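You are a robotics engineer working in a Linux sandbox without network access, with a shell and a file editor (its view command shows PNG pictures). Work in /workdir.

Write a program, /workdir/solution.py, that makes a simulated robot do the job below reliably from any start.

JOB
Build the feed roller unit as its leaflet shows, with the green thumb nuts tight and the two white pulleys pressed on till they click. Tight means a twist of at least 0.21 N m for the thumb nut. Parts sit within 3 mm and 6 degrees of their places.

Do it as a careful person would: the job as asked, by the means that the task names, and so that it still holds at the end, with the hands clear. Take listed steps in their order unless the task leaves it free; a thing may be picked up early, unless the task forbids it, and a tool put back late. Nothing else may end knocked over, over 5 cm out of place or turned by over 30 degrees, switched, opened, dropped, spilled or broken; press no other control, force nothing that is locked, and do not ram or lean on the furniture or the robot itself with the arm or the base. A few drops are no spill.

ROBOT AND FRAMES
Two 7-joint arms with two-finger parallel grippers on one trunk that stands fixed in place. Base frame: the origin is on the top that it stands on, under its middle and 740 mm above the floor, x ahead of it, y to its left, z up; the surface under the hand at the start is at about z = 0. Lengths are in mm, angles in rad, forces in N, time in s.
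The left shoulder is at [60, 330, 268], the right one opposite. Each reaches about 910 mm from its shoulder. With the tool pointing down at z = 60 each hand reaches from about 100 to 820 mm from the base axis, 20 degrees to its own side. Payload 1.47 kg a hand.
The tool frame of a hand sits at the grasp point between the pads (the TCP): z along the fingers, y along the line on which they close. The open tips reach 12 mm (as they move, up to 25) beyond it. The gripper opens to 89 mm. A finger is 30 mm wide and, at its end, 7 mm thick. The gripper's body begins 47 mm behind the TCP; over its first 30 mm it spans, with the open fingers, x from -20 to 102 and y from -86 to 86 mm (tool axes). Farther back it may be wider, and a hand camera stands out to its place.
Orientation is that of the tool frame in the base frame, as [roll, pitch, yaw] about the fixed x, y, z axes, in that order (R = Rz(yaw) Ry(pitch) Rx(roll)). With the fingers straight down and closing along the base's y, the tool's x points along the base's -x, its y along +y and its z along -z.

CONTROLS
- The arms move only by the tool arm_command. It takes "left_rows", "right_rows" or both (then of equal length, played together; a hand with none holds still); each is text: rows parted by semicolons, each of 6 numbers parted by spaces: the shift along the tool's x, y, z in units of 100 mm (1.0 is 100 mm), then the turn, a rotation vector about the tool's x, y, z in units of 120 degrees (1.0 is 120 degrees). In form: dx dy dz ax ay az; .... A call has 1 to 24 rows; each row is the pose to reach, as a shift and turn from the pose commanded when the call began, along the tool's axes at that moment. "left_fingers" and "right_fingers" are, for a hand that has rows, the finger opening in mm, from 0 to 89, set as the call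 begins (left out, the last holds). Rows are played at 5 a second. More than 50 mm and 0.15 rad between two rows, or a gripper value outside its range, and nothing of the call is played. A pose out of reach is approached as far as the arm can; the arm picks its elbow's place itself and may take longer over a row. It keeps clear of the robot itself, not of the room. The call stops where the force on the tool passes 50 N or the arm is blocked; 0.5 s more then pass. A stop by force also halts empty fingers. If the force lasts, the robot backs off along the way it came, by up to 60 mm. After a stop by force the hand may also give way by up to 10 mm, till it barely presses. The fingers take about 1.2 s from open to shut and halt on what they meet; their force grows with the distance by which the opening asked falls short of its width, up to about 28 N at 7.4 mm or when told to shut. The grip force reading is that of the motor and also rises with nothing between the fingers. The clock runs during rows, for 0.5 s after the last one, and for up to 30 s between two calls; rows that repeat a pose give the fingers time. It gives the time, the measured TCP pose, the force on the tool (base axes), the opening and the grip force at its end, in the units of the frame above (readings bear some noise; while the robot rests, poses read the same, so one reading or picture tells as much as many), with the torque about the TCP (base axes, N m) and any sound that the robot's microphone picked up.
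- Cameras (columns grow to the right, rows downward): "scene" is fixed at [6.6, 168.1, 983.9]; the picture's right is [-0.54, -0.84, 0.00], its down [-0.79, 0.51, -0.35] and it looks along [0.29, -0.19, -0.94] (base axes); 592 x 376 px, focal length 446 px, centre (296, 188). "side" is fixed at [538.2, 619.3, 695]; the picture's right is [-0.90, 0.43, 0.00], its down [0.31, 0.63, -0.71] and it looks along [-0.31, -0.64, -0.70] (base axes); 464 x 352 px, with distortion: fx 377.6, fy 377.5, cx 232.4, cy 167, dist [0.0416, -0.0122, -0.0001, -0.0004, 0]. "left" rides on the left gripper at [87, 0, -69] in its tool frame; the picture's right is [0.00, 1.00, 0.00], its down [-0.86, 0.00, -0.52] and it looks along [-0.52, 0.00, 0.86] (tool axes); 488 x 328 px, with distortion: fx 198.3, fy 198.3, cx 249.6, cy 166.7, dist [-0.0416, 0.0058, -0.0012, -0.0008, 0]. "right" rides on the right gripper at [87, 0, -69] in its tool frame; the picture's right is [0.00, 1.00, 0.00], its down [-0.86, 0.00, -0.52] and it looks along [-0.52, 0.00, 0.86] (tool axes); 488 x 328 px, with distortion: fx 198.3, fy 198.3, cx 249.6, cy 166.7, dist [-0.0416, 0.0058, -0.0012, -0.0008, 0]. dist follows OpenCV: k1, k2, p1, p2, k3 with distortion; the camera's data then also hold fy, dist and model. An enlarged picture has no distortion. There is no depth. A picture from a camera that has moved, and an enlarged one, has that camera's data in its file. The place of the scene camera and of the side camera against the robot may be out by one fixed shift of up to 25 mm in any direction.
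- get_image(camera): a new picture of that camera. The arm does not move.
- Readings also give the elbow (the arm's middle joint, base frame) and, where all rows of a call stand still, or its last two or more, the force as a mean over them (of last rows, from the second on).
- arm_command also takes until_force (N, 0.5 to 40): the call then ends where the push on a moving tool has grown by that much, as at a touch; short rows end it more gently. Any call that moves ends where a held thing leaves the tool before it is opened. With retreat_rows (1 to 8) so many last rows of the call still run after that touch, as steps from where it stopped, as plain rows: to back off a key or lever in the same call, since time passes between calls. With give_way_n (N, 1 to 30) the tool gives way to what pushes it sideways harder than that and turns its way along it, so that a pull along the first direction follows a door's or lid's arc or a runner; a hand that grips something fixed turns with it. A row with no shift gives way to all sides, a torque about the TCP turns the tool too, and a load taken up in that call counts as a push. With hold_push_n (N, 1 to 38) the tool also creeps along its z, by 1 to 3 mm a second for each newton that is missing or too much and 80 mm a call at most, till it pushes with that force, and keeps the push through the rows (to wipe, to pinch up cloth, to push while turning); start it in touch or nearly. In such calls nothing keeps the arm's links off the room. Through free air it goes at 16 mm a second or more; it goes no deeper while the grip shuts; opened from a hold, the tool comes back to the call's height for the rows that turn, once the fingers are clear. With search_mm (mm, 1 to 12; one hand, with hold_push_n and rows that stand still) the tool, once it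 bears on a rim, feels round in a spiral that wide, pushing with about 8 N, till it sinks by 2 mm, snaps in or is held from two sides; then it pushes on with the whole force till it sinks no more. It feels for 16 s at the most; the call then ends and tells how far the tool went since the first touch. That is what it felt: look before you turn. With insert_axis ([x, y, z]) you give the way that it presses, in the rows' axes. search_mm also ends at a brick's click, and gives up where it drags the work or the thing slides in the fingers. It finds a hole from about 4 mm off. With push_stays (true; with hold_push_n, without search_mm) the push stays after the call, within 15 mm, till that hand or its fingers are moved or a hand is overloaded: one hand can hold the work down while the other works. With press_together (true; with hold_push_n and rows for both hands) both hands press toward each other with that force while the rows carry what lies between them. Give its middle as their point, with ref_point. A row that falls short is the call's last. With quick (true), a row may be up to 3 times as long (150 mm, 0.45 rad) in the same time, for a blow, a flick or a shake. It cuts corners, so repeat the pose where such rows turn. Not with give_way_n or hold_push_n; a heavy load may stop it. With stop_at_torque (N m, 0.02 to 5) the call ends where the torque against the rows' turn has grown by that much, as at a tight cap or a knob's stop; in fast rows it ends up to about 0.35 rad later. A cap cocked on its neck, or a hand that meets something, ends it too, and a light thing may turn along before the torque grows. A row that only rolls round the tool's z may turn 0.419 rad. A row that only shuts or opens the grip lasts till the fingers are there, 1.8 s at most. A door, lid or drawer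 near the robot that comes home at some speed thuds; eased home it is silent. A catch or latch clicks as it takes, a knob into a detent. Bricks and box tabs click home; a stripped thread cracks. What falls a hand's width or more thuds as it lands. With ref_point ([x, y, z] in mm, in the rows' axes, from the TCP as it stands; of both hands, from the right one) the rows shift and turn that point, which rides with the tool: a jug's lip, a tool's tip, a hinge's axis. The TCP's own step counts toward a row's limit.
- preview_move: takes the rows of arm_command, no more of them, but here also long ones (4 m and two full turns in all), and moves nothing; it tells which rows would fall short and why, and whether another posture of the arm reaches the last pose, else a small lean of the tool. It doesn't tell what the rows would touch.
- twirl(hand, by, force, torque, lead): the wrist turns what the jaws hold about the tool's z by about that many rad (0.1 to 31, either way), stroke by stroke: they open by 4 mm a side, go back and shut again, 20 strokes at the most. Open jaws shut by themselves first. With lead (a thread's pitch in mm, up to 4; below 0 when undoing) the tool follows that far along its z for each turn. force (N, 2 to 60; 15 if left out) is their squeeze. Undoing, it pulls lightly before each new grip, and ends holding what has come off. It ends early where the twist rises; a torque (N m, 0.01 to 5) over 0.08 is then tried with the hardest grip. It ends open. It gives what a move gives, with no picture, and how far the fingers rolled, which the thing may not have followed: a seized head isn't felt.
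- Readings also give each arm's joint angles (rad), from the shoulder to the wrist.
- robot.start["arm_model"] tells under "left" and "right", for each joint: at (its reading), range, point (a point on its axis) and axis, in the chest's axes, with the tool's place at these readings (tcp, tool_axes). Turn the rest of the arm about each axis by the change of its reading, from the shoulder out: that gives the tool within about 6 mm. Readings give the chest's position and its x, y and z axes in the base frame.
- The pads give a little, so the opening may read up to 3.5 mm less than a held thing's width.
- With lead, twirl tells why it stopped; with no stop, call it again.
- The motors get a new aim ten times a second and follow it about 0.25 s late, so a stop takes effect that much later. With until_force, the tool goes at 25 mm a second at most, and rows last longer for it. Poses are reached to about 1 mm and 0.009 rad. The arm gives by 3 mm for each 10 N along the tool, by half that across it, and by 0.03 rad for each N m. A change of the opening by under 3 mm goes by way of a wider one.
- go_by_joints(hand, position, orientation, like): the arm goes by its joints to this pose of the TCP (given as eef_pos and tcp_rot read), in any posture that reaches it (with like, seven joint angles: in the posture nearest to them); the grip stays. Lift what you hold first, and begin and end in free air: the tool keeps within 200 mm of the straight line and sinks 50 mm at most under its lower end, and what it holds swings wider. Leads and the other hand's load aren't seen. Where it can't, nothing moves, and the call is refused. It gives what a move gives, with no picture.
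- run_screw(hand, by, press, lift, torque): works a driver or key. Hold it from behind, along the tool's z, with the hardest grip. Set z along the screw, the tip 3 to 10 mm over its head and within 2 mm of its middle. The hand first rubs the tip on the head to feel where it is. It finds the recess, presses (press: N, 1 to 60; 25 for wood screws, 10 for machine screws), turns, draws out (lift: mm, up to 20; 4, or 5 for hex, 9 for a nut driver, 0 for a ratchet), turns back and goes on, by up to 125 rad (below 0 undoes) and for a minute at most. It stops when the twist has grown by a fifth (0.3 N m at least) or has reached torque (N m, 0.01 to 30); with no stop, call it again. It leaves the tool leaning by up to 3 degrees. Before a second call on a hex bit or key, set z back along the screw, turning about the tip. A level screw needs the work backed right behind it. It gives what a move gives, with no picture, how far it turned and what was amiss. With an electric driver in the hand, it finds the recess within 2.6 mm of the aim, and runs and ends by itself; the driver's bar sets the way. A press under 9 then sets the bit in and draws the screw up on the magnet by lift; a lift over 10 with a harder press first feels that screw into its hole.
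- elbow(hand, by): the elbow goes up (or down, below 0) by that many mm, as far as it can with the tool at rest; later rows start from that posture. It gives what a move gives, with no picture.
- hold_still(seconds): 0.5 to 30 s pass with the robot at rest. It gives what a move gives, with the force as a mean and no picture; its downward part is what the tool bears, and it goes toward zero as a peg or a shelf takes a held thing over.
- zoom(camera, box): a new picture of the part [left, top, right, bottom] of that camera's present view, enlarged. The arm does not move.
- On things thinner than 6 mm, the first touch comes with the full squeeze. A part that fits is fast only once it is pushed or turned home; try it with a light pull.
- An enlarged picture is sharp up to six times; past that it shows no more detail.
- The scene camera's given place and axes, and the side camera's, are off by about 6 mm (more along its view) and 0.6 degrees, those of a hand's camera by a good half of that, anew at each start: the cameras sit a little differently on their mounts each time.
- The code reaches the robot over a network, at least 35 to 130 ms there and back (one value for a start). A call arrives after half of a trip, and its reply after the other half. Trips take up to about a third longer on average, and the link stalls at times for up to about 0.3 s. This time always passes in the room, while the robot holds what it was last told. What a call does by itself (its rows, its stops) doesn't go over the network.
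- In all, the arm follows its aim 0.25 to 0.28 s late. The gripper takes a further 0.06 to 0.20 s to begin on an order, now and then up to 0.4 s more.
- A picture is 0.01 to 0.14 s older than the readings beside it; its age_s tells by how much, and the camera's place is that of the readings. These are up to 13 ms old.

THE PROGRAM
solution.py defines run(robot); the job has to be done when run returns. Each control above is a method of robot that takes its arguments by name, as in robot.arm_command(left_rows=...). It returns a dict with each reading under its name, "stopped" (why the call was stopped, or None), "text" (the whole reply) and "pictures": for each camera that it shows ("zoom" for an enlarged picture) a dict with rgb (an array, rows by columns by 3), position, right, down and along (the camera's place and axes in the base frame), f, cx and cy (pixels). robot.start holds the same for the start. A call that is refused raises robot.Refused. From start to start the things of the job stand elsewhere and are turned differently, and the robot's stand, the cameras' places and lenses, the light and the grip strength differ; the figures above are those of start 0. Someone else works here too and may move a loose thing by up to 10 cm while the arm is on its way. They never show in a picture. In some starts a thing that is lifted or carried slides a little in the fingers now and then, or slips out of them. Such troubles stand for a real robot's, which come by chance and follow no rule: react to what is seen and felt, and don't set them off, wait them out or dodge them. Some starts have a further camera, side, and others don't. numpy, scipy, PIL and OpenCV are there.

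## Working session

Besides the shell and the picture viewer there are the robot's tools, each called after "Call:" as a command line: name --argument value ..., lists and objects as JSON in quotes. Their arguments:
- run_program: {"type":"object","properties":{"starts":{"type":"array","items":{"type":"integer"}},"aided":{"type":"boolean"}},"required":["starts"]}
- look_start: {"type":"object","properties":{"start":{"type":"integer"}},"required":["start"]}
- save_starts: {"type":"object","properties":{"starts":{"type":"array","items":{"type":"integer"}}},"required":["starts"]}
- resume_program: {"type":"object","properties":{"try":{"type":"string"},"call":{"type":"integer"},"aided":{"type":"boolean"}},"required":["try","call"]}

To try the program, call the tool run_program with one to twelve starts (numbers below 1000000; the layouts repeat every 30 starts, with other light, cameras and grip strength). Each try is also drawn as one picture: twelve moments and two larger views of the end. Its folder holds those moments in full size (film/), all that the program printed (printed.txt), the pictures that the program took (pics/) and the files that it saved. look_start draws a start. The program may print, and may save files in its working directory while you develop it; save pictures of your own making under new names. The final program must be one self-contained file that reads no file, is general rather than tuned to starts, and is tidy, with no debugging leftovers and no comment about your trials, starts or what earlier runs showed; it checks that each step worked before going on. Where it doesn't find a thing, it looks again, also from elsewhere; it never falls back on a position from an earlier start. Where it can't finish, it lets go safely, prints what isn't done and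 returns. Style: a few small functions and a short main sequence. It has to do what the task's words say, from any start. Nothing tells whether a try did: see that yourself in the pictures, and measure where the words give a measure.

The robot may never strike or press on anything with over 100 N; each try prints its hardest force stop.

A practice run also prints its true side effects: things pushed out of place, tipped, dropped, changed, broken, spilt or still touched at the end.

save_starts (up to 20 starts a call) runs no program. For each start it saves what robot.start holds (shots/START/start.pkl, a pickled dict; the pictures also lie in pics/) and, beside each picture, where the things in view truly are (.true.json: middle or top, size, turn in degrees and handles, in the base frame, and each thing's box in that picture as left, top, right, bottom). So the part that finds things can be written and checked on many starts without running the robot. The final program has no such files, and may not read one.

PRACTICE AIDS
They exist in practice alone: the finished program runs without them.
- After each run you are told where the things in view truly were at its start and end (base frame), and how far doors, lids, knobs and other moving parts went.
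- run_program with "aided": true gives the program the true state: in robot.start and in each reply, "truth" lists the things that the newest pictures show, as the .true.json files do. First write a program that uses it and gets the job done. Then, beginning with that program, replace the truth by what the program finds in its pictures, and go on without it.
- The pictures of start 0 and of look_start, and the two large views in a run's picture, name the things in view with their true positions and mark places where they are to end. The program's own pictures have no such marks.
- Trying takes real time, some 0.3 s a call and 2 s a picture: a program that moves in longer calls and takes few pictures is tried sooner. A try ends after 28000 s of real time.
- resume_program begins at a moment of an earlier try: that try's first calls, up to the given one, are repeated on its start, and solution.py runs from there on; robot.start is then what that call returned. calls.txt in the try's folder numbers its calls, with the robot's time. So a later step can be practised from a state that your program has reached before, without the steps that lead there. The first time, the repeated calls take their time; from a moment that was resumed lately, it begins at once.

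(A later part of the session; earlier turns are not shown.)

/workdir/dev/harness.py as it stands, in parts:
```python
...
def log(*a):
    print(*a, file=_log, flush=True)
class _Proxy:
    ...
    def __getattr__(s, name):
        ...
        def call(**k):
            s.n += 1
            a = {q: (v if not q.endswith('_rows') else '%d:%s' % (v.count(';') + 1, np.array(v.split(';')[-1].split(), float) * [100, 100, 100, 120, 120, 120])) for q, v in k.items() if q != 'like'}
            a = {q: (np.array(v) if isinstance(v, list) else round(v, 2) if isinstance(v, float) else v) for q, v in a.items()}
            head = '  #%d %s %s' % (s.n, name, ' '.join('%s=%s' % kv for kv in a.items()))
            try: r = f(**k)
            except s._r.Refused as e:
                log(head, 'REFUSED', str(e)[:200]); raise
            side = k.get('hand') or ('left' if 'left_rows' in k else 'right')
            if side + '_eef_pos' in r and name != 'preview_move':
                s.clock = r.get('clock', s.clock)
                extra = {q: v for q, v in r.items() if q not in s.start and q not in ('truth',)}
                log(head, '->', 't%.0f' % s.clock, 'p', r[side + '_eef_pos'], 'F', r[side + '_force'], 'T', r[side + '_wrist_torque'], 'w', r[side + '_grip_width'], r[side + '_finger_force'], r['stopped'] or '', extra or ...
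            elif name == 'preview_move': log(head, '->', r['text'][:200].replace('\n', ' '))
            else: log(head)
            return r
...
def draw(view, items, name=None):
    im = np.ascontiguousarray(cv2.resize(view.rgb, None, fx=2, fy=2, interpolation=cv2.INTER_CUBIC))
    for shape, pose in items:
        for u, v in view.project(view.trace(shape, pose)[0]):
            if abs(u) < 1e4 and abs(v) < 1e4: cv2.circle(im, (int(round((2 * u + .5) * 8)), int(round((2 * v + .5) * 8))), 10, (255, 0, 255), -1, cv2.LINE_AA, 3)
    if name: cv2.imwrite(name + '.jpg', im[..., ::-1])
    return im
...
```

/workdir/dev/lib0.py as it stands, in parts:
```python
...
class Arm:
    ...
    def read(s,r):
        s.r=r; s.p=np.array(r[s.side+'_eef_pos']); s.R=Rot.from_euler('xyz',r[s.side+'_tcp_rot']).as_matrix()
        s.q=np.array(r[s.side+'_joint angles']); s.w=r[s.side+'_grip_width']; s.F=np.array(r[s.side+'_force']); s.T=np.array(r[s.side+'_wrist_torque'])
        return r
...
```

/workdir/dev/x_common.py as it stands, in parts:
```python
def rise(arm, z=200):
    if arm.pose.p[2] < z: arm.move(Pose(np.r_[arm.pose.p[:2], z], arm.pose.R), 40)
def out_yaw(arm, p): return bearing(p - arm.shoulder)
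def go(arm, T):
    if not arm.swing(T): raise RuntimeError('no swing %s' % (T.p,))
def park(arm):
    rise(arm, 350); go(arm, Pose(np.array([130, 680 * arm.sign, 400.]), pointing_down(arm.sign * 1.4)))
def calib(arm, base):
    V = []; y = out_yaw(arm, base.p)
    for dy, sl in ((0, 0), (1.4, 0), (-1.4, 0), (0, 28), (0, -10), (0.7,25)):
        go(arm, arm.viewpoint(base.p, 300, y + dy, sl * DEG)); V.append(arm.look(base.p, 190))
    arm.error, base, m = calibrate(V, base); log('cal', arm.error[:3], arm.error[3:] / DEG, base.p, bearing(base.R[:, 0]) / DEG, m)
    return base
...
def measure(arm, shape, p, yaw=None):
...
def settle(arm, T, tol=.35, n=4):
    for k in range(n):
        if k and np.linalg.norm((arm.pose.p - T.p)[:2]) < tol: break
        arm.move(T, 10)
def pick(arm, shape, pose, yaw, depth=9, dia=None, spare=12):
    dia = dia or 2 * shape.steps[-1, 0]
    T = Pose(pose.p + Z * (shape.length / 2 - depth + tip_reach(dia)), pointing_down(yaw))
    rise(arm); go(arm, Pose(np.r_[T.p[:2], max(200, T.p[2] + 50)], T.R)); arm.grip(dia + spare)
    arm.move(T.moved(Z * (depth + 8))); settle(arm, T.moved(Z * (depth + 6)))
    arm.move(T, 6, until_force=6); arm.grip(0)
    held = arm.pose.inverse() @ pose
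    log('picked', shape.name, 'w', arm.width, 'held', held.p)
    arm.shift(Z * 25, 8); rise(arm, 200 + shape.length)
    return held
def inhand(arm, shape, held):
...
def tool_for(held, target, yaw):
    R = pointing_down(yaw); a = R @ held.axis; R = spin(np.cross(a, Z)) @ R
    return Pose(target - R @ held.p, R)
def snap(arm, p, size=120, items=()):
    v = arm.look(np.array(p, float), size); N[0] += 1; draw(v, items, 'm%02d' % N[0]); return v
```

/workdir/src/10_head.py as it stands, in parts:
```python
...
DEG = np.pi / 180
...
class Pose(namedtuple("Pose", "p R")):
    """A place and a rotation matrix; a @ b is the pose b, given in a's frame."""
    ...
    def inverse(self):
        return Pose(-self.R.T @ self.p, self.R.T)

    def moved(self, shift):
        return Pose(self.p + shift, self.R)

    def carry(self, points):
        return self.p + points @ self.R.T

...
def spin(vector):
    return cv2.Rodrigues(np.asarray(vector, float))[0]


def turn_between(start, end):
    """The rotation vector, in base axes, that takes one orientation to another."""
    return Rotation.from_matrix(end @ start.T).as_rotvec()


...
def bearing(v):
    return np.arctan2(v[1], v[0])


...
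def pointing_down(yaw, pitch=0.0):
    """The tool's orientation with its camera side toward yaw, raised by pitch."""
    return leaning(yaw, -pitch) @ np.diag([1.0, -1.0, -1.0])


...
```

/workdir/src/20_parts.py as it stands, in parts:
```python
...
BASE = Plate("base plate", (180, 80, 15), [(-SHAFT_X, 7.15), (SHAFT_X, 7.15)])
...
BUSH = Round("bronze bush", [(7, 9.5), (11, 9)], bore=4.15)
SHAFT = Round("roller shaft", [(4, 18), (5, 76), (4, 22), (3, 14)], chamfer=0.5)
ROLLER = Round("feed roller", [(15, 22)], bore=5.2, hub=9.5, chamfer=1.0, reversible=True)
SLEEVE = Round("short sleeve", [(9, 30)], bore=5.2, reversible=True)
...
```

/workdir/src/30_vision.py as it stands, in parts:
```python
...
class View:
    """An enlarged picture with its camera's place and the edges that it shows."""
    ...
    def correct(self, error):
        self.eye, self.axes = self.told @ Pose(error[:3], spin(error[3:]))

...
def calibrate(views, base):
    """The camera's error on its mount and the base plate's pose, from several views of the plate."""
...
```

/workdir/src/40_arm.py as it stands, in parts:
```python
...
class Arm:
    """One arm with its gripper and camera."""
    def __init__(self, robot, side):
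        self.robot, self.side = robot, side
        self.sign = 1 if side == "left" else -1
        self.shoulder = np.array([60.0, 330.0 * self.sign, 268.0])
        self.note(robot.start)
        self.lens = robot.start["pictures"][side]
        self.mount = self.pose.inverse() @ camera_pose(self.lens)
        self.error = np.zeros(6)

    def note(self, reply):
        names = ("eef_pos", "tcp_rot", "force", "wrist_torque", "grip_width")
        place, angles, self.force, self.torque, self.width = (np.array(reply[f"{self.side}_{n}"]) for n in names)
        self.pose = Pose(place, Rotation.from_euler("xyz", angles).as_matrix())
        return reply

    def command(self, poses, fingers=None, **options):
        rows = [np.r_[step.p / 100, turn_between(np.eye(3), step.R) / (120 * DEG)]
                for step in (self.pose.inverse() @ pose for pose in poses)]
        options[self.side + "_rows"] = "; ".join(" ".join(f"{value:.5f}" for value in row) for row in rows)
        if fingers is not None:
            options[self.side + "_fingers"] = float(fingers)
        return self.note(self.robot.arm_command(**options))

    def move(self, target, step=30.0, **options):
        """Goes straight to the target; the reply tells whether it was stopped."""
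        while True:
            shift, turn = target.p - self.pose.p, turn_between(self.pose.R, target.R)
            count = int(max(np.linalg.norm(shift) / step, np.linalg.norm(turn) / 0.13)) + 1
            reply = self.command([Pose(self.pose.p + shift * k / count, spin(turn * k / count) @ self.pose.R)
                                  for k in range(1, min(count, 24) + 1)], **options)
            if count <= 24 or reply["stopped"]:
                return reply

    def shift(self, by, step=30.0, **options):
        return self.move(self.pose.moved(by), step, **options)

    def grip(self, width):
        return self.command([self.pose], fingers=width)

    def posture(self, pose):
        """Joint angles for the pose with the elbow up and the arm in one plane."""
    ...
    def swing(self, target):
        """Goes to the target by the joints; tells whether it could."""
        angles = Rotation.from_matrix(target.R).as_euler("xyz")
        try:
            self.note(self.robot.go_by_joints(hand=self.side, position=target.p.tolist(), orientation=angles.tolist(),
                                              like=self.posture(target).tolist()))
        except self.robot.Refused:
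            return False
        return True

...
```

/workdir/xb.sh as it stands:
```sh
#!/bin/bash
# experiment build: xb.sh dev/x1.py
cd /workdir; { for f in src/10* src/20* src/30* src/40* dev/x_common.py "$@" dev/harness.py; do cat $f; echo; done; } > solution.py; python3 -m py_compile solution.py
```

```bash
cd /workdir && grep '^E' runs/011_start0/log.txt | awk 'NR<=50 || NR>98' | cut -c3-
```

```text
swing            [-0.1 -0.2 -0.2] [ 1.59 -4.    0.  ]
[0.0, 0.0, -140.0] n5+0 [ 1.1 -0.6 -1.1] [-1.59  3.   -2.  ]
[0.0, 0.0, -2.0] n1+0 [ 1.2 -0.6 -0.3] [ 0.59  2.   -2.  ]
[0.0, 0.0, -2.0] n1+0 [ 1.1 -0.8 -0.4] [ 0.59  2.   -2.  ]
[0.0, 0.0, -10.0] n5+0u [ 0.3 -0.5 -0.9] [ 0.59  2.   -2.  ]
[0.0, 0.0, -10.0] n5+0 [-0.7  0.  -1.2] [ 0.59  2.   -2.  ]
[0.0, 0.0, 4.0] n1+0 [-0.5 -0.3 -0.6] [ 0.59  2.   -2.  ]
[0.0, 0.0, -6.0] n1+0 [-0.1  0.1 -0.9] [ 0.59  2.   -2.  ]
[0.0, 0.0, 0.0] n1+0 [ 0.   0.1 -0.6] [ 0.59  2.   -2.  ]
[0.5, 0.0, 0.0] n1+0 [-0.6  0.1 -0.7] [ 0.59  2.   -2.  ]
[0.0, 0.5, 0.0] n1+0 [-0.3  0.6 -0.9] [ 0.59  2.   -2.  ]
[-0.5, -0.5, 0.0] n1+0 [-0.1  0.3 -0.8] [ 0.59  2.   -2.  ]
[0.0, 0.0, 166.0] n5+0 [-1.3  1.9  1.2] [ 1.59 -0.   -2.  ]
[0.0, 0.0, -140.0] n5+3 [ 0.7  1.5 -0.4] [-0.59  2.   -2.  ]
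[0.0, 0.0, -2.0] n1+0 [0.8 1.4 0.8] [-0.59  2.   -2.  ]
[0.0, 0.0, -2.0] n1+0 [0.4 0.6 0.8] [-0.59  2.   -2.  ]
[0.0, 0.0, -10.0] n5+0u [0.5 1.2 0.7] [-0.59  2.   -2.  ]
[0.0, 0.0, -10.0] n5+0 [-1.   0.8  0.7] [-0.59  2.   -2.  ]
[0.0, 0.0, 4.0] n1+0 [-0.7 -1.1  0.4] [-0.59  2.   -2.  ]
[0.0, 0.0, -6.0] n1+0 [-0.5 -0.9  0.7] [-0.59  2.   -2.  ]
[0.0, 0.0, 0.0] n1+0 [-0.5 -1.   0.7] [-0.59  2.   -2.  ]
[0.5, 0.0, 0.0] n1+0 [-0.4  0.   0.7] [-0.59  2.   -2.  ]
[0.0, 0.5, 0.0] n1+0 [0.1 0.  0.2] [-0.59  2.   -2.  ]
[-0.5, -0.5, 0.0] n1+0 [ 0.  -0.5  0.5] [-0.59  2.   -2.  ]
[0.0, 0.0, 166.0] n5+0 [-0.8  0.9  2.1] [-0.59  0.   -2.  ]
[0.0, 0.0, -140.0] n20+0 [-0.6  0.9  0.5] [-0.59  2.   -2.  ]
[0.0, 0.0, -2.0] n1+0 [-0.5  1.1  0.6] [-0.59  2.   -2.  ]
[0.0, 0.0, -2.0] n1+0 [-0.7  1.2  0.2] [-0.59  2.   -2.  ]
[0.0, 0.0, -10.0] n5+0u [-0.5 -1.  -0.2] [-0.59  2.   -2.  ]
[0.0, 0.0, -10.0] n5+0 [-0.9  0.8  0.4] [-0.59  2.   -2.  ]
[0.0, 0.0, 4.0] n1+0 [-0.4  1.3  0. ] [-0.59  2.   -2.  ]
[0.0, 0.0, -6.0] n1+0 [-1.   0.4  0.4] [-0.59  2.   -2.  ]
[0.0, 0.0, 0.0] n1+0 [-1.   0.4  0.6] [-0.59  2.   -2.  ]
[0.5, 0.0, 0.0] n1+0 [-0.6  0.   0.6] [-0.59  2.   -2.  ]
[0.0, 0.5, 0.0] n1+0 [-0.7 -0.5  0.6] [-0.59  2.   -2.  ]
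[-0.5, -0.5, 0.0] n1+0 [-0.2  0.   0.6] [-0.59  2.   -2.  ]
[0.0, 0.0, 166.0] n5+0 [ 0.  -2.5 -0.5] [ 1.59 -0.   -2.  ]
swing            [-0.6 -0.1 -0.3] [-2.44 -0.76  2.  ]
[0.0, 0.0, -140.0] n5+0 [-0.6 -0.2 -0.2] [0.15 0.38 1.  ]
[0.0, 0.0, -2.0] n1+0 [-0.9  0.1 -0.2] [ 2.01 -0.34  1.  ]
[0.0, 0.0, -2.0] n1+0 [-0.9  0.1 -0.5] [0.58 1.48 1.  ]
[0.0, 0.0, -10.0] n5+0u [-1.  -0.5 -0.2] [ 0.58  1.48 -1.  ]
[0.0, 0.0, -10.0] n5+0 [0.9 0.3 0.7] [ 2.01 -0.34  1.  ]
[0.0, 0.0, 4.0] n1+0 [ 0.6 -0.3  0.3] [ 2.01 -0.34  1.  ]
[0.0, 0.0, -6.0] n1+0 [-0.5  0.5 -0.4] [0.15 0.38 1.  ]
[0.0, 0.0, 0.0] n1+0 [-0.6  0.2 -0.5] [ 2.01 -0.34  1.  ]
[0.5, 0.0, 0.0] n1+0 [-1.1  0.2 -0.5] [ 2.01 -0.34  1.  ]
[0.0, 0.5, 0.0] n1+0 [ 0.4 -0.1 -0.4] [ 2.01 -0.34  1.  ]
[-0.5, -0.5, 0.0] n1+0 [ 0.9  0.4 -0.5] [ 2.01 -0.34  1.  ]
[0.0, 0.0, 166.0] n5+0 [-3.1 -0.4 -0.7] [ 2.01 -0.34  1.  ]
[0.0, 0.0, 166.0] n5+0 [-3.7  1.3 -0.4] [ 1.72  1.1  -1.  ]
[0.0, 0.0, -140.0] n20+0 [-0.1 -1.   0.2] [3.58 1.83 1.  ]
[0.0, 0.0, -2.0] n1+0 [-0.1 -1.1  0.1] [ 1.72  1.1  -1.  ]
[0.0, 0.0, -2.0] n1+0 [-0.3 -0.5  0.1] [3.58 1.83 1.  ]
[0.0, 0.0, -10.0] n5+0u [ 1.4  0.9 -0.4] [3.15 2.94 1.  ]
[0.0, 0.0, -10.0] n5+0 [ 0.2  0.1 -0.5] [ 1.72  1.1  -1.  ]
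[0.0, 0.0, 4.0] n1+0 [ 0.4 -0.9  0.2] [ 1.72  1.1  -1.  ]
[0.0, 0.0, -6.0] n1+0 [-0.1 -0.9  0.6] [ 1.72  1.1  -1.  ]
[0.0, 0.0, 0.0] n1+0 [-0.1 -0.8  0.5] [1.72 1.11 1.  ]
[0.5, 0.0, 0.0] n1+0 [ 0.6 -0.6  0.4] [1.72 1.11 1.  ]
[0.0, 0.5, 0.0] n1+0 [ 0.5 -1.2  0.5] [ 1.72  1.1  -1.  ]
[-0.5, -0.5, 0.0] n1+0 [ 0.3 -0.1  0.3] [ 1.72  1.1  -1.  ]
[0.0, 0.0, 166.0] n5+0 [ 0.7  0.7 -3.1] [1.72 1.11 1.  ]
```

```bash
cd /workdir && python3 - <<'EOF'
p='/workdir/src/40_arm.py'; s=open(p).read()
s=s.replace('''        self.note(robot.start)
        self.lens''','''        self.note(robot.start)
        self.lens''')
s=s.replace('''    def note(self, reply):
''','''    def note(self, reply, aim=None):
        """Takes in a reply's readings; the aim stands unless the tool was held back from it."""
''')
s=s.replace('''.as_matrix())
        return reply
''','''.as_matrix())
        arrived = aim is not None and not reply["stopped"] and np.linalg.norm(aim.p - place) < 7
        self.aim = aim if arrived else self.pose
        return reply
''')
s=s.replace("(self.pose.inverse() @ pose for pose in poses)","(self.aim.inverse() @ pose for pose in poses)")
s=s.replace("return self.note(self.robot.arm_command(**options))",'return self.note(self.robot.arm_command(**options), None if "hold_push_n" in options else poses[-1])')
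s=s.replace("shift, turn = target.p - self.pose.p, turn_between(self.pose.R, target.R)","shift, turn = target.p - self.aim.p, turn_between(self.aim.R, target.R)")
s=s.replace("Pose(self.pose.p + shift * k / count, spin(turn * k / count) @ self.pose.R)","Pose(self.aim.p + shift * k / count, spin(turn * k / count) @ self.aim.R)")
s=s.replace("self.move(self.pose.moved(by), step","self.move(self.aim.moved(by), step").replace("self.command([self.pose], fingers=width)","self.command([self.aim], fingers=width)")
s=s.replace("like=self.posture(target).tolist()))","like=self.posture(target).tolist()), target)")
open(p,'w').write(s)
p='/workdir/dev/harness.py'; s=open(p).read()
s=s.replace("if q not in s.start and q not in ('truth',)}","if q not in s.start and q not in ('truth','stops so far') and 'joints allow' not in q and 'mean force' not in q}")
s=s.replace("r['stopped'] or '', extra or '')","(r['stopped'] or '').replace('the force on the tool','F').replace(' (left hand)','').replace(' (right hand)','')[:110], extra or '')")
open(p,'w').write(s)
p='/workdir/dev/x_common.py'; s=open(p).read()
s=s.replace("arm.move(Pose(np.r_[arm.pose.p[:2], z], arm.pose.R), 40)","arm.move(Pose(np.r_[arm.aim.p[:2], z], arm.aim.R), 30)")
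s=s.replace("arm.move(T.moved(Z * (depth + 8))); settle(arm, T.moved(Z * (depth + 6)))","arm.move(T.moved(Z * (depth + 8)), 20)")
open(p,'w').write(s)
EOF
cat > dev/x1.py <<'EOF'
def put(L, shape, held, seat, yaw, above, over, width, step=2, **k):
    T = tool_for(held, seat, yaw)
    go(L, Pose(np.r_[T.p[:2], max(T.p[2] + above + 25, 200)], T.R)); 
    if L.move(T.moved(Z * above), 15, until_force=10)['stopped']: raise RuntimeError('hit')
    log('err', L.pose.p - T.p)
    r = L.move(T.moved(-Z * over), step, until_force=5); log('IN', shape.name, L.pose.p - T.p)
    if L.pose.p[2] - T.p[2] > 3:
        r = L.command([L.aim], hold_push_n=10, search_mm=3); log(r['text'][:400]); log('IN2', shape.name, L.pose.p - T.p)
    snap(L, seat, 90, [(shape, L.pose @ held)])
    L.grip(width); L.shift(Z * 45); snap(L, seat, 120, [(shape, Pose(seat, np.eye(3)))]); rise(L)
def run(robot):
    L, R = Arm(robot, 'left'), Arm(robot, 'right'); park(R); rise(L, 300)
    base = calib(L, Pose(np.array([262, 45, 7.5]), spin(Z * np.pi / 2)))
    _pk.dump((L.error, base.p, base.R), open('cal.pkl', 'wb'))
    L.grip(22)
    for pitch in (0, -25, 25, 45, 65):
        T = Pose(np.array([330, 520, 60.]), pointing_down(np.pi/2 * 0, pitch * DEG)); go(L, T.moved(Z * 80)); L.move(T, 20, until_force=10)
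        L.move(T.moved(-Z * 45), 2, until_force=3); log('TOUCH', pitch, L.pose.p, 25.2 * np.cos(pitch * DEG) + 16 * abs(np.sin(pitch * DEG))); L.shift(Z * 100)
    for side, p in ((1, (297, 302, 17.25)), (-1, (499, 297, 9.25))):
        pose = measure(L, BUSH, p); held = pick(L, BUSH, pose, 0.0, depth=7); held = inhand(L, BUSH, held)
        put(L, BUSH, held, base.carry(np.array([side * 17, 0, 7.5])) + Z * (9.25 - 9.5), side * 70 * DEG, 14, 2, 28)
    for side, p in ((1, (362, 215, 75)), (-1, (382, -132, 75))):
        pose = measure(L, SHAFT, p); held = pick(L, SHAFT, pose, 0.0, depth=34, dia=8); held = inhand(L, SHAFT, held)
        put(L, SHAFT, held, base.carry(np.array([side * 17, 0, 7.5])) + Z * (9 - 18 + 65), side * 90 * DEG, 23, 4, 18)
    for shape, z, places in ((ROLLER, 35, ((425, 296, 11), (368, -182, 19))), (SLEEVE, 61, ((169, 11, 15), (337, -1, 15)))):
      for side, p in zip((1, -1), places):
        pose = measure(L, shape, p); held = pick(L, shape, pose, -90 * DEG if p[0] < 400 and p[1] > -100 else 0., depth=9); held = inhand(L, shape, held)
        seat = base.carry(np.array([side * 17, 0, 0])); seat[2] = z
        T = tool_for(held, seat, side * 90 * DEG); low = max(T.p[2], 97) - T.p[2]
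        put(L, shape, held, seat + Z * low, side * 90 * DEG, 142 + shape.length / 2 - z - low, 0 if low else 2, 2 * shape.radius + 6, 4)
EOF
./xb.sh dev/x1.py
```

```text
(no output)
```

Call:
run_program --starts '[0]'

```text
start 0: the program ran to its end; ended at 63 s after 28 calls; force stops 0; side effects: none; picture: runs/012_start0/film.png
truly, at the start (base frame, mm): bronze bush middle [297.0, 302.0, 17.0], turned -136.0 degrees; roller shaft middle [362.0, 215.0, 75.0], turned 97.0 degrees; feed roller middle [90.0, -76.0, 11.0], turned 118.0 degrees; feed roller middle [425.0, 296.0, 11.0], turned -56.0 degrees; short sleeve middle [169.0, 11.0, 15.0], turned -66.0 degrees; long pillar middle [349.0, 326.0, 52.0], turned 97.0 degrees; bronze bush middle [499.0, 297.0, 9.0], turned 177.0 degrees; bronze bush middle [446.0, -189.0, 9.0], turned -150.0 degrees; roller shaft middle [382.0, -132.0, 75.0], turned 90.0 degrees; feed roller middle [119.0, -155.0, 11.0], turned 10.0 degrees; feed roller middle [368.0, -182.0, 19.0], turned -15.0 degrees; short sleeve middle [337.0, -1.0, 15.0], turned -16.0 degrees; long pillar middle [382.0, -244.0, 52.0], turned 90.0 degrees; bronze bush middle [61.0, -157.0, 9.0], turned -7.0 degrees; top plate middle [417.0, 1.0, 5.0], turned -75.0 degrees; thumb nut middle [142.0, 60.0, 8.0], turned -105.0 degrees
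truly, at the end (base frame, mm): bronze bush middle [297.0, 302.0, 17.0], turned -136.0 degrees; roller shaft middle [362.0, 215.0, 75.0], turned 97.0 degrees; feed roller middle [90.0, -76.0, 11.0], turned 118.0 degrees; feed roller middle [425.0, 296.0, 11.0], turned -56.0 degrees; short sleeve middle [169.0, 11.0, 15.0], turned -66.0 degrees; long pillar middle [349.0, 326.0, 52.0], turned 97.0 degrees; bronze bush middle [499.0, 297.0, 9.0], turned 177.0 degrees; bronze bush middle [446.0, -189.0, 9.0], turned -150.0 degrees; roller shaft middle [382.0, -132.0, 75.0], turned 90.0 degrees; feed roller middle [119.0, -155.0, 11.0], turned 10.0 degrees; feed roller middle [368.0, -182.0, 19.0], turned -15.0 degrees; short sleeve middle [337.0, -1.0, 15.0], turned -16.0 degrees; long pillar middle [382.0, -244.0, 52.0], turned 90.0 degrees; bronze bush middle [61.0, -157.0, 9.0], turned -7.0 degrees; top plate middle [417.0, 1.0, 5.0], turned -75.0 degrees; thumb nut middle [142.0, 60.0, 8.0], turned -105.0 degrees
Traceback (most recent call last):
  File "solution.py", line 556, in run
    try: _run(ROBOT)
         ~~~~^^^^^^^
  File "solution.py", line 501, in run
    T = Pose(np.array([330, 520, 60.]), pointing_down(np.pi/2 * 0, pitch * DEG)); go(L, T.moved(Z * 80)); L.move(T, 20, until_force=10)
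                                                                                  ~~^^^^^^^^^^^^^^^^^^^^
  File "solution.py", line 437, in go
    if not arm.swing(T): raise RuntimeError('no swing %s' % (T.p,))
                         ^^^^^^^^^^^^^^^^^^^^^^^^^^^^^^^^^^^^^^^^^^
RuntimeError: no swing [330. 520. 140.]

calls 28 clock 62.6 real 35
```

```bash
cd /workdir && grep -v '^  #' runs/012_start0/log.txt | cut -c1-250; grep 'stopped\|search' runs/012_start0/log.txt | cut -c1-280
```

```text
cal [ 3.51  0.32 -0.48] [-0.38 -0.01  0.41] [261.86  45.12   7.51] 89.71969563663798 0.06830594052177179
TOUCH 0 [330.2 520.7  25.2] 25.2
TOUCH -25 [329.1 519.3  29.1] 29.60084842117477
TOUCH 25 [329.7 519.8  29.2] 29.60084842117477
Traceback (most recent call last):
  File "solution.py", line 556, in run
    try: _run(ROBOT)
         ~~~~^^^^^^^
  File "solution.py", line 501, in run
    T = Pose(np.array([330, 520, 60.]), pointing_down(np.pi/2 * 0, pitch * DEG)); go(L, T.moved(Z * 80)); L.move(T, 20, until_force=10)
                                                                                  ~~^^^^^^^^^^^^^^^^^^^^
  File "solution.py", line 437, in go
    if not arm.swing(T): raise RuntimeError('no swing %s' % (T.p,))
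                         ^^^^^^^^^^^^^^^^^^^^^^^^^^^^^^^^^^^^^^^^^^
RuntimeError: no swing [330. 520. 140.]

  #18 arm_command until_force=3 left_rows=23:[ 0.  0. 45.  0.  0.  0.] -> t39 p [330.2, 520.7, 25.2] F [0.6, 0.8, 1.6] T [0.03, -0.01, -0.01] w 22.0 0.1 stopped in row 20: F changed by as much as was asked; the commanded pose now lies on the row's line, as far al {'stopped in row
  #22 arm_command until_force=3 left_rows=23:[19.02  0.   40.78  0.    0.    0.  ] -> t50 p [329.1, 519.3, 29.1] F [0.0, 0.1, 0.4] T [0.05, -0.02, 0.01] w 22.0 0.0 stopped in row 18: F changed by as much as was asked; the commanded pose now lies on the row's line, as far al {'sto
  #26 arm_command until_force=3 left_rows=23:[-19.02   0.    40.78   0.     0.     0.  ] -> t61 p [329.7, 519.8, 29.2] F [-0.7, 0.6, -0.2] T [0.01, 0.01, -0.02] w 22.0 0.0 stopped in row 17: F changed by as much as was asked; the commanded pose now lies on the row's line, as far 
```

```bash
cd /workdir && grep -m1 'stopped in' runs/012_start0/log.txt | cut -c 150-700; python3 - <<'EOF'
p='/workdir/dev/x1.py'; s=open(p).read()
a=s.index("    L.grip(22)"); b=s.index("    for side, p in ((1, (297")
open(p,'w').write(s[:a]+s[b:])
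EOF
./xb.sh dev/x1.py
```

```text
0.1 stopped in row 20: F changed by as much as was asked; the commanded pose now lies on the row's line, as far al {'stopped in row 20 (left hand)': "the force on the tool changed by as much as was asked; the commanded pose now lies on the row's line, as far along as the tool got"}
```

Call:
run_program --starts '[0]'

```text
start 0: the program ran to its end; ended at 49 s after 28 calls; force stops 0; side effects: feed base is still touched; feed bush is still touched; picture: runs/013_start0/film.png
truly, at the start (base frame, mm): bronze bush middle [297.0, 302.0, 17.0], turned -136.0 degrees; roller shaft middle [362.0, 215.0, 75.0], turned 97.0 degrees; feed roller middle [90.0, -76.0, 11.0], turned 118.0 degrees; feed roller middle [425.0, 296.0, 11.0], turned -56.0 degrees; short sleeve middle [169.0, 11.0, 15.0], turned -66.0 degrees; long pillar middle [349.0, 326.0, 52.0], turned 97.0 degrees; bronze bush middle [499.0, 297.0, 9.0], turned 177.0 degrees; bronze bush middle [446.0, -189.0, 9.0], turned -150.0 degrees; roller shaft middle [382.0, -132.0, 75.0], turned 90.0 degrees; feed roller middle [119.0, -155.0, 11.0], turned 10.0 degrees; feed roller middle [368.0, -182.0, 19.0], turned -15.0 degrees; short sleeve middle [337.0, -1.0, 15.0], turned -16.0 degrees; long pillar middle [382.0, -244.0, 52.0], turned 90.0 degrees; bronze bush middle [61.0, -157.0, 9.0], turned -7.0 degrees; top plate middle [417.0, 1.0, 5.0], turned -75.0 degrees; thumb nut middle [142.0, 60.0, 8.0], turned -105.0 degrees
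truly, at the end (base frame, mm): bronze bush middle [262.0, 60.0, 110.0], turned -66.0 degrees; roller shaft middle [362.0, 215.0, 75.0], turned 97.0 degrees; feed roller middle [90.0, -76.0, 11.0], turned 118.0 degrees; feed roller middle [425.0, 296.0, 11.0], turned -56.0 degrees; short sleeve middle [169.0, 11.0, 15.0], turned -66.0 degrees; long pillar middle [349.0, 326.0, 52.0], turned 97.0 degrees; bronze bush middle [499.0, 297.0, 9.0], turned 177.0 degrees; bronze bush middle [446.0, -189.0, 9.0], turned -150.0 degrees; roller shaft middle [382.0, -132.0, 75.0], turned 90.0 degrees; feed roller middle [119.0, -155.0, 11.0], turned 10.0 degrees; feed roller middle [368.0, -182.0, 19.0], turned -15.0 degrees; short sleeve middle [337.0, -1.0, 15.0], turned -16.0 degrees; long pillar middle [382.0, -244.0, 52.0], turned 90.0 degrees; bronze bush middle [61.0, -157.0, 9.0], turned -7.0 degrees; top plate middle [417.0, 1.0, 5.0], turned -75.0 degrees; thumb nut middle [142.0, 60.0, 8.0], turned -105.0 degrees
Traceback (most recent call last):
  File "solution.py", line 552, in run
    try: _run(ROBOT)
         ~~~~^^^^^^^
  File "solution.py", line 501, in run
    put(L, BUSH, held, base.carry(np.array([side * 17, 0, 7.5])) + Z * (9.25 - 9.5), side * 70 * DEG, 14, 2, 28)
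    ~~~^^^^^^^^^^^^^^^^^^^^^^^^^^^^^^^^^^^^^^^^^^^^^^^^^^^^^^^^^^^^^^^^^^^^^^^^^^^^^^^^^^^^^^^^^^^^^^^^^^^^^^^^^
  File "solution.py", line 488, in put
    if L.move(T.moved(Z * above), 15, until_force=10)['stopped']: raise RuntimeError('hit')
                                                                  ^^^^^^^^^^^^^^^^^^^^^^^^^
RuntimeError: hit

calls 28 clock 49.2 real 33
```

```bash
cd /workdir && grep -v '^  #' runs/013_start0/log.txt | cut -c1-250; grep 'stopped\|search' runs/013_start0/log.txt | cut -c1-180
```

```text
cal [ 2.95  0.48 -0.32] [-0.33  0.07  0.59] [261.9   45.08   7.45] 89.56733428160513 0.06957580811866851
measure bronze bush hint [297.   302.    17.25] scan [297.7  302.7   17.25] 0.67 fit [297.7  302.71  16.74] [-0.02 -0.01 57.3 ] 0.74
picked bronze bush w 21.3 held [-0.24 -1.41 27.76]
inhand bronze bush prior [-0.24 -1.41 27.76] fit [ 0.61 -0.96 27.76] [  0.14   0.21 -57.3 ] 0.8
inhand bronze bush prior [-0.24 -1.41 27.76] fit [ 0.18 -0.99 28.23] [  0.23   0.21 -57.29] 0.82
Traceback (most recent call last):
  File "solution.py", line 552, in run
    try: _run(ROBOT)
         ~~~~^^^^^^^
  File "solution.py", line 501, in run
    put(L, BUSH, held, base.carry(np.array([side * 17, 0, 7.5])) + Z * (9.25 - 9.5), side * 70 * DEG, 14, 2, 28)
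    ~~~^^^^^^^^^^^^^^^^^^^^^^^^^^^^^^^^^^^^^^^^^^^^^^^^^^^^^^^^^^^^^^^^^^^^^^^^^^^^^^^^^^^^^^^^^^^^^^^^^^^^^^^^^
  File "solution.py", line 488, in put
    if L.move(T.moved(Z * above), 15, until_force=10)['stopped']: raise RuntimeError('hit')
                                                                  ^^^^^^^^^^^^^^^^^^^^^^^^^
RuntimeError: hit

  #28 arm_command until_force=10 left_rows=10:[ -0.35  -0.53 143.53   0.     0.     0.  ] -> t49 p [262.1, 60.0, 137.5] F [-0.5, 0.2, -0.2] T [-0.01, -0.03, 0.0] w 21.3 28.0 stoppe
    if L.move(T.moved(Z * above), 15, until_force=10)['stopped']: raise RuntimeError('hit')
```

```bash
cd /workdir && cat > dev/t_cal2.py <<'EOF'
import glob,pickle,time
exec(''.join(open(f).read() for f in sorted(glob.glob('/workdir/src/[1234]*.py'))))
run=None; exec(open('/workdir/dev/harness.py').read())
pics=pickle.load(open('../runs/005_start0/calib.pkl','rb'))+pickle.load(open('../runs/006_start0/parts.pkl','rb'))['base']
V=[View(p,np.zeros(6),300) for p in pics]
ims=[]
for y in (43,9):
  for idx in (range(8),range(len(V)),[0,2,4,6,7]):
    for v in V: v.correct(np.zeros(6))
    t=time.time(); e,b,m=calibrate([V[i] for i in idx],Pose(np.array([262,y,7.5]),spin(Z*np.pi/2))); print(e[:3],e[3:]/DEG,b.p,bearing(b.R[:,0])/DEG,m,time.time()-t)
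  ims.append(draw(V[2],[(BASE,b)]))
cv2.imwrite('../v/a.png',cv2.resize(np.hstack(ims),None,fx=.6,fy=.6,interpolation=cv2.INTER_AREA)[...,::-1])
EOF
cd dev && python3 t_cal2.py
```

```text
[ 1.83  1.32 -0.23] [-0.17  0.4   0.09] [261.78  45.03   7.44] 90.15759291202544 0.06544164115183959 0.4012768268585205
[ 2.1   1.47 -0.31] [-0.15  0.31  0.15] [261.88  45.01   7.44] 90.0544010173858 0.09263698323360281 0.7166528701782227
[ 1.98  1.44 -0.18] [-0.15  0.36  0.11] [261.83  45.05   7.46] 90.13018417403336 0.05614152736096332 0.5431742668151855
[ 1.84  1.45 -0.41] [-0.17  0.37  0.14] [261.89  11.11   7.47] 90.0983183387495 0.11080659013532478 1.0810515880584717
[ 1.97  1.5  -0.44] [-0.15  0.34  0.16] [261.9   11.1    7.41] 90.05658016642427 0.13113564276355827 0.8263704776763916
[ 1.84  1.52 -0.5 ] [-0.17  0.35  0.18] [261.91  11.16   7.56] 90.05827963738484 0.10907977841859415 0.29795408248901367
```

View /workdir/v/a.png

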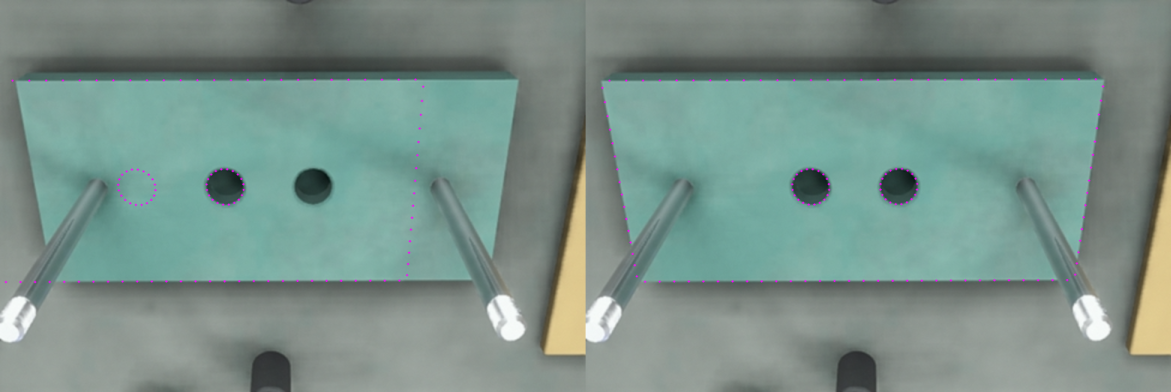

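```bash
cd /workdir && sed -i 's/\[262, 45, 7.5\]/[262, 11, 7.5]/' dev/x1.py && ./xb.sh dev/x1.py
```

```text
(no output)
```

Call:
run_program --starts '[0]'

```text
start 0: the program ran to its end; ended at 315 s after 179 calls; force stops 0; side effects: none; picture: runs/014_start0/film.png
truly, at the start (base frame, mm): bronze bush middle [297.0, 302.0, 17.0], turned -136.0 degrees; roller shaft middle [362.0, 215.0, 75.0], turned 97.0 degrees; feed roller middle [90.0, -76.0, 11.0], turned 118.0 degrees; feed roller middle [425.0, 296.0, 11.0], turned -56.0 degrees; short sleeve middle [169.0, 11.0, 15.0], turned -66.0 degrees; long pillar middle [349.0, 326.0, 52.0], turned 97.0 degrees; bronze bush middle [499.0, 297.0, 9.0], turned 177.0 degrees; bronze bush middle [446.0, -189.0, 9.0], turned -150.0 degrees; roller shaft middle [382.0, -132.0, 75.0], turned 90.0 degrees; feed roller middle [119.0, -155.0, 11.0], turned 10.0 degrees; feed roller middle [368.0, -182.0, 19.0], turned -15.0 degrees; short sleeve middle [337.0, -1.0, 15.0], turned -16.0 degrees; long pillar middle [382.0, -244.0, 52.0], turned 90.0 degrees; bronze bush middle [61.0, -157.0, 9.0], turned -7.0 degrees; top plate middle [417.0, 1.0, 5.0], turned -75.0 degrees; thumb nut middle [142.0, 60.0, 8.0], turned -105.0 degrees
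truly, at the end (base frame, mm): bronze bush middle [262.0, 27.0, 16.0], turned -64.0 degrees; roller shaft middle [262.0, 28.0, 73.0], turned -173.0 degrees; feed roller middle [90.0, -76.0, 11.0], turned 118.0 degrees; feed roller middle [470.0, 130.0, 11.0], turned 117.0 degrees; short sleeve middle [262.0, 27.0, 40.0], turned 103.0 degrees; long pillar middle [349.0, 326.0, 52.0], turned 97.0 degrees; bronze bush middle [538.0, 338.0, 9.0], turned 176.0 degrees; bronze bush middle [446.0, -189.0, 9.0], turned -150.0 degrees; roller shaft middle [256.0, -5.0, 70.0], turned -1.0 degrees; feed roller middle [119.0, -155.0, 11.0], turned 10.0 degrees; feed roller middle [259.0, -5.0, 28.0], turned -108.0 degrees; short sleeve middle [321.0, 68.0, 15.0], turned 43.0 degrees; long pillar middle [382.0, -244.0, 52.0], turned 90.0 degrees; bronze bush middle [61.0, -157.0, 9.0], turned -7.0 degrees; top plate middle [417.0, 1.0, 5.0], turned -75.0 degrees; thumb nut middle [142.0, 60.0, 8.0], turned -105.0 degrees
calls 179 clock 315.3 real 259
```

```bash
cd /workdir && grep -v '^  #' runs/014_start0/log.txt | cut -c1-250; grep 'stopped\|search' runs/014_start0/log.txt | cut -c1-180
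```

```text
cal [ 2.15  1.31 -0.53] [-0.17  0.45 -0.39] [261.92  11.07   7.34] 90.60641857369598 0.1260051564235548
measure bronze bush hint [297.   302.    17.25] scan [297.7  302.7   17.25] 0.64 fit [297.87 302.71  16.56] [-0.02 -0.01 57.3 ] 0.83
picked bronze bush w 21.4 held [ 0.45 -0.75 28.04]
inhand bronze bush prior [ 0.45 -0.75 28.04] fit [ 0.99 -0.62 28.04] [  0.01   0.1  -57.3 ] 0.82
inhand bronze bush prior [ 0.45 -0.75 28.04] fit [ 0.66 -0.62 28.41] [  0.04   0.1  -57.3 ] 0.84
err [-1.04 -1.95 12.16]
IN bronze bush [ 0.36 -0.25  8.26]
clock: 57.9
left_eef_pos: [261.0, 27.3, 42.7]
left_tcp_rot: [3.136, 0.007, 1.22]
left_force: [-0.8, -0.4, 1.2]
left_mean force: [-1.09, 0.85, 6.53]
left_wrist_torque: [-0.01, 0.01, -0.01]
left_grip_width: 21.4
left_finger_force: 27.6
left_joint angles: [0.895, 0.031, 0.087, 2.642, 0.002, 0.461, 2.203]
left_elbow: [96.3, 279.2, 557.4]
right_eef_pos: [130.1, -680.1, 399.6]
right_tcp_rot: [3.14, 0.00
IN2 bronze bush [-0.94  0.35  0.06]
measure bronze bush hint [499.   297.     9.25] scan [499.   298.4    9.25] 0.65 fit [498.8  298.43   8.53] [-0.02 -0.   57.3 ] 0.64
picked bronze bush w 0.0 held [ 1.2   0.53 27.57]
inhand bronze bush prior [ 1.2   0.53 27.57] fit [ 2.38  2.33 27.57] [ -0.01   0.09 -57.3 ] 0.32
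inhand bronze bush prior [ 1.2   0.53 27.57] fit [ 2.35  2.32 27.61] [ -0.01   0.09 -57.3 ] 0.32
err [ 0.38 -0.62 12.74]
IN bronze bush [ 0.48 -0.42 -1.56]
measure roller shaft hint [362. 215.  75.] scan [363.4 215.7  75. ] 0.39 fit [362.94 215.59  74.12] [-0.05 -0.01 57.3 ] 0.62
picked roller shaft w 7.9 held [-0.46 -1.06 56.68]
inhand roller shaft prior [-0.46 -1.06 56.68] fit [-0.37 -0.63 56.68] [ -0.14  -0.03 -57.3 ] 0.66
inhand roller shaft prior [-0.46 -1.06 56.68] fit [-0.58 -0.64 56.94] [ -0.25  -0.03 -57.3 ] 0.67
err [-0.01  0.22 24.28]
IN roller shaft [ 0.39 -0.98  1.08]
measure roller shaft hint [ 382. -132.   75.] scan [ 382.7 -130.6   75. ] 0.32 fit [ 382.02 -130.9    73.98] [ 0.09  0.03 57.3 ] 0.61
picked roller shaft w 8.1 held [-0.09 -1.2  55.82]
inhand roller shaft prior [-0.09 -1.2  55.82] fit [-0.48 -0.44 55.82] [ -0.43   0.14 -57.29] 0.6
inhand roller shaft prior [-0.09 -1.2  55.82] fit [-0.28 -0.43 55.48] [ -0.36   0.14 -57.29] 0.6
err [-1.2   0.03 23.24]
IN roller shaft [ 0.2  -0.77 -1.86]
measure feed roller hint [425. 296.  11.] scan [425.7 297.4  11. ] 0.79 fit [425.26 297.28   9.96] [ 0.15 -0.03 57.3 ] 0.92
picked feed roller w 30.0 held [ 0.62 -0.58 27.84]
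inhand feed roller prior [ 0.62 -0.58 27.84] fit [ 0.8  -0.78 27.84] [  0.07  -0.18 -57.3 ] 0.77
inhand feed roller prior [ 0.62 -0.58 27.84] fit [ 0.33 -0.79 28.35] [  0.22  -0.18 -57.3 ] 0.82
err [ 0.99  1.06 84.2 ]
IN feed roller [ 1.49  0.26 65.3 ]
clock: 201.8
left_eef_pos: [266.0, 27.6, 162.3]
left_tcp_rot: [-3.136, 0.009, 1.567]
left_force: [-0.1, 0.0, 8.2]
left_mean force: [-0.33, -0.06, 7.98]
left_wrist_torque: [0.02, 0.04, -0.03]
left_grip_width: 0.2
left_finger_force: 23.0
left_joint angles: [0.859, -0.265, 0.108, 2.517, 0.049, 0.885, 2.499]
left_elbow: [37.4, 346.2, 564.1]
right_eef_pos: [130.1, -680.2, 399.6]
right_tcp_rot: [3.14, 0
IN2 feed roller [ 3.39  0.36 65.3 ]
measure feed roller hint [ 368. -182.   19.] scan [ 368.7 -180.6   19. ] 0.75 fit [ 368.51 -180.74   17.82] [ 0.04 -0.02 57.3 ] 0.82
picked feed roller w 29.2 held [ 0.51  0.49 27.08]
inhand feed roller prior [ 0.51  0.49 27.08] fit [ 0.9  -0.65 27.09] [  0.31   0.11 -57.29] 0.78
inhand feed roller prior [ 0.51  0.49 27.08] fit [ 0.34 -0.67 27.7 ] [  0.48   0.11 -57.29] 0.84
err [-0.3   0.48 83.6 ]
IN feed roller [0.   0.58 1.3 ]
measure short sleeve hint [169.  11.  15.] scan [169.7  11.7  15. ] 0.64 fit [169.57  11.94  14.48] [-0.   -0.07 57.3 ] 0.88
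picked short sleeve w 17.9 held [-0.64 -0.02 32.11]
inhand short sleeve prior [-0.64 -0.02 32.11] fit [-0.14 -0.28 32.12] [  0.49   0.11 -57.29] 0.81
inhand short sleeve prior [-0.64 -0.02 32.11] fit [-0.5  -0.29 32.54] [  0.33   0.11 -57.29] 0.83
err [-1.36  1.07 92.  ]
IN short sleeve [ 0.74 -0.33  1.1 ]
measure short sleeve hint [337.  -1.  15.] scan [337.7  -0.3  15. ] 0.63 fit [337.59  -0.26  14.34] [-0.03 -0.03 57.3 ] 0.82
picked short sleeve w 17.5 held [-0.41 -0.51 31.46]
inhand short sleeve prior [-0.41 -0.51 31.46] fit [-3.13  0.85 31.46] [  0.15   0.07 -57.3 ] 0.3
inhand short sleeve prior [-0.41 -0.51 31.46] fit [-3.11  0.85 31.42] [  0.16   0.07 -57.3 ] 0.3
err [-0.18 -1.22 92.2 ]
IN short sleeve [ 1.52 -1.82 62.1 ]
clock: 311.1
left_eef_pos: [266.4, -11.2, 159.1]
left_tcp_rot: [-3.138, -0.002, -1.581]
left_force: [0.0, 0.1, 7.6]
left_mean force: [-0.07, 0.06, 7.97]
left_wrist_torque: [0.01, 0.02, 0.02]
left_grip_width: 0.0
left_finger_force: 22.4
left_joint angles: [0.827, -0.148, 0.197, 2.41, 0.035, 0.874, -0.583]
left_elbow: [58.9, 314.4, 566.4]
right_eef_pos: [130.1, -680.1, 399.6]
right_tcp_rot: [3.14, 0
IN2 short sleeve [ 3.42 -2.22 62.1 ]
  #29 arm_command until_force=5 left_rows=8:[-0.   -0.03 16.    0.    0.    0.  ] -> t55 p [262.3, 26.7, 50.9] F [-0.4, 0.0, 0.5] T [0.0, 0.0, -0.04] w 21.4 28.0 stopped in row 5: 
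  #30 arm_command hold_push_n=10 search_mm=3 left_rows=1:[0. 0. 0. 0. 0. 0.] -> t58 p [261.0, 27.3, 42.7] F [-0.8, -0.4, 1.2] T [-0.01, 0.01, -0.01] w 21.4 27.6 stopped in row 1: i
  #70 arm_command until_force=5 left_rows=14:[ 0.07  0.01 27.    0.    0.    0.  ] -> t123 p [262.8, 27.6, 128.6] F [-0.6, 0.1, 0.8] T [0.01, 0.06, 0.02] w 7.9 27.6 stopped in row 
  #90 arm_command until_force=5 left_rows=14:[ 0.2  -0.07 27.    0.    0.    0.  ] -> t154 p [262.0, -7.6, 124.8] F [0.4, 0.9, 0.6] T [0.03, -0.05, 0.03] w 8.1 27.8 stopped in row 
  #109 go_by_joints hand=left position=[262.61  27.24 205.84] orientation=[-3.14 -0.    1.57] -> t179 p [307.2, 61.7, 208.8] F [0.6, 0.8, 0.9] T [-0.02, 0.06, 0.0] w 0.2 22.5 stopp
  #111 arm_command until_force=5 left_rows=21:[-0.11  0.27 83.84  0.    0.    0.  ] -> t185 p [264.1, 27.5, 162.3] F [0.0, 0.1, 1.1] T [0.03, -0.03, -0.02] w 0.2 23.0 stopped in ro
  #112 arm_command hold_push_n=10 search_mm=3 left_rows=1:[0. 0. 0. 0. 0. 0.] -> t202 p [266.0, 27.6, 162.3] F [-0.1, 0.0, 8.2] T [0.02, 0.04, -0.03] w 0.2 23.0  {'the left tool we
  #171 go_by_joints hand=left position=[262.98  -8.98 213.47] orientation=[ 3.14 -0.   -1.57] -> t287 p [337.2, -0.8, 229.6] F [0.1, -0.1, 0.4] T [0.03, -0.02, 0.0] w 0.0 23.0 stop
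  #173 arm_command until_force=5 left_rows=23:[-0.23 -0.11 91.47  0.    0.    0.  ] -> t294 p [264.5, -10.8, 159.1] F [0.6, 0.1, 0.2] T [0.0, 0.0, -0.02] w 0.0 21.9 stopped in row 
  #174 arm_command hold_push_n=10 search_mm=3 left_rows=1:[0. 0. 0. 0. 0. 0.] -> t311 p [266.4, -11.2, 159.1] F [0.0, 0.1, 7.6] T [0.01, 0.02, 0.02] w 0.0 22.4  {'the left tool wen
```

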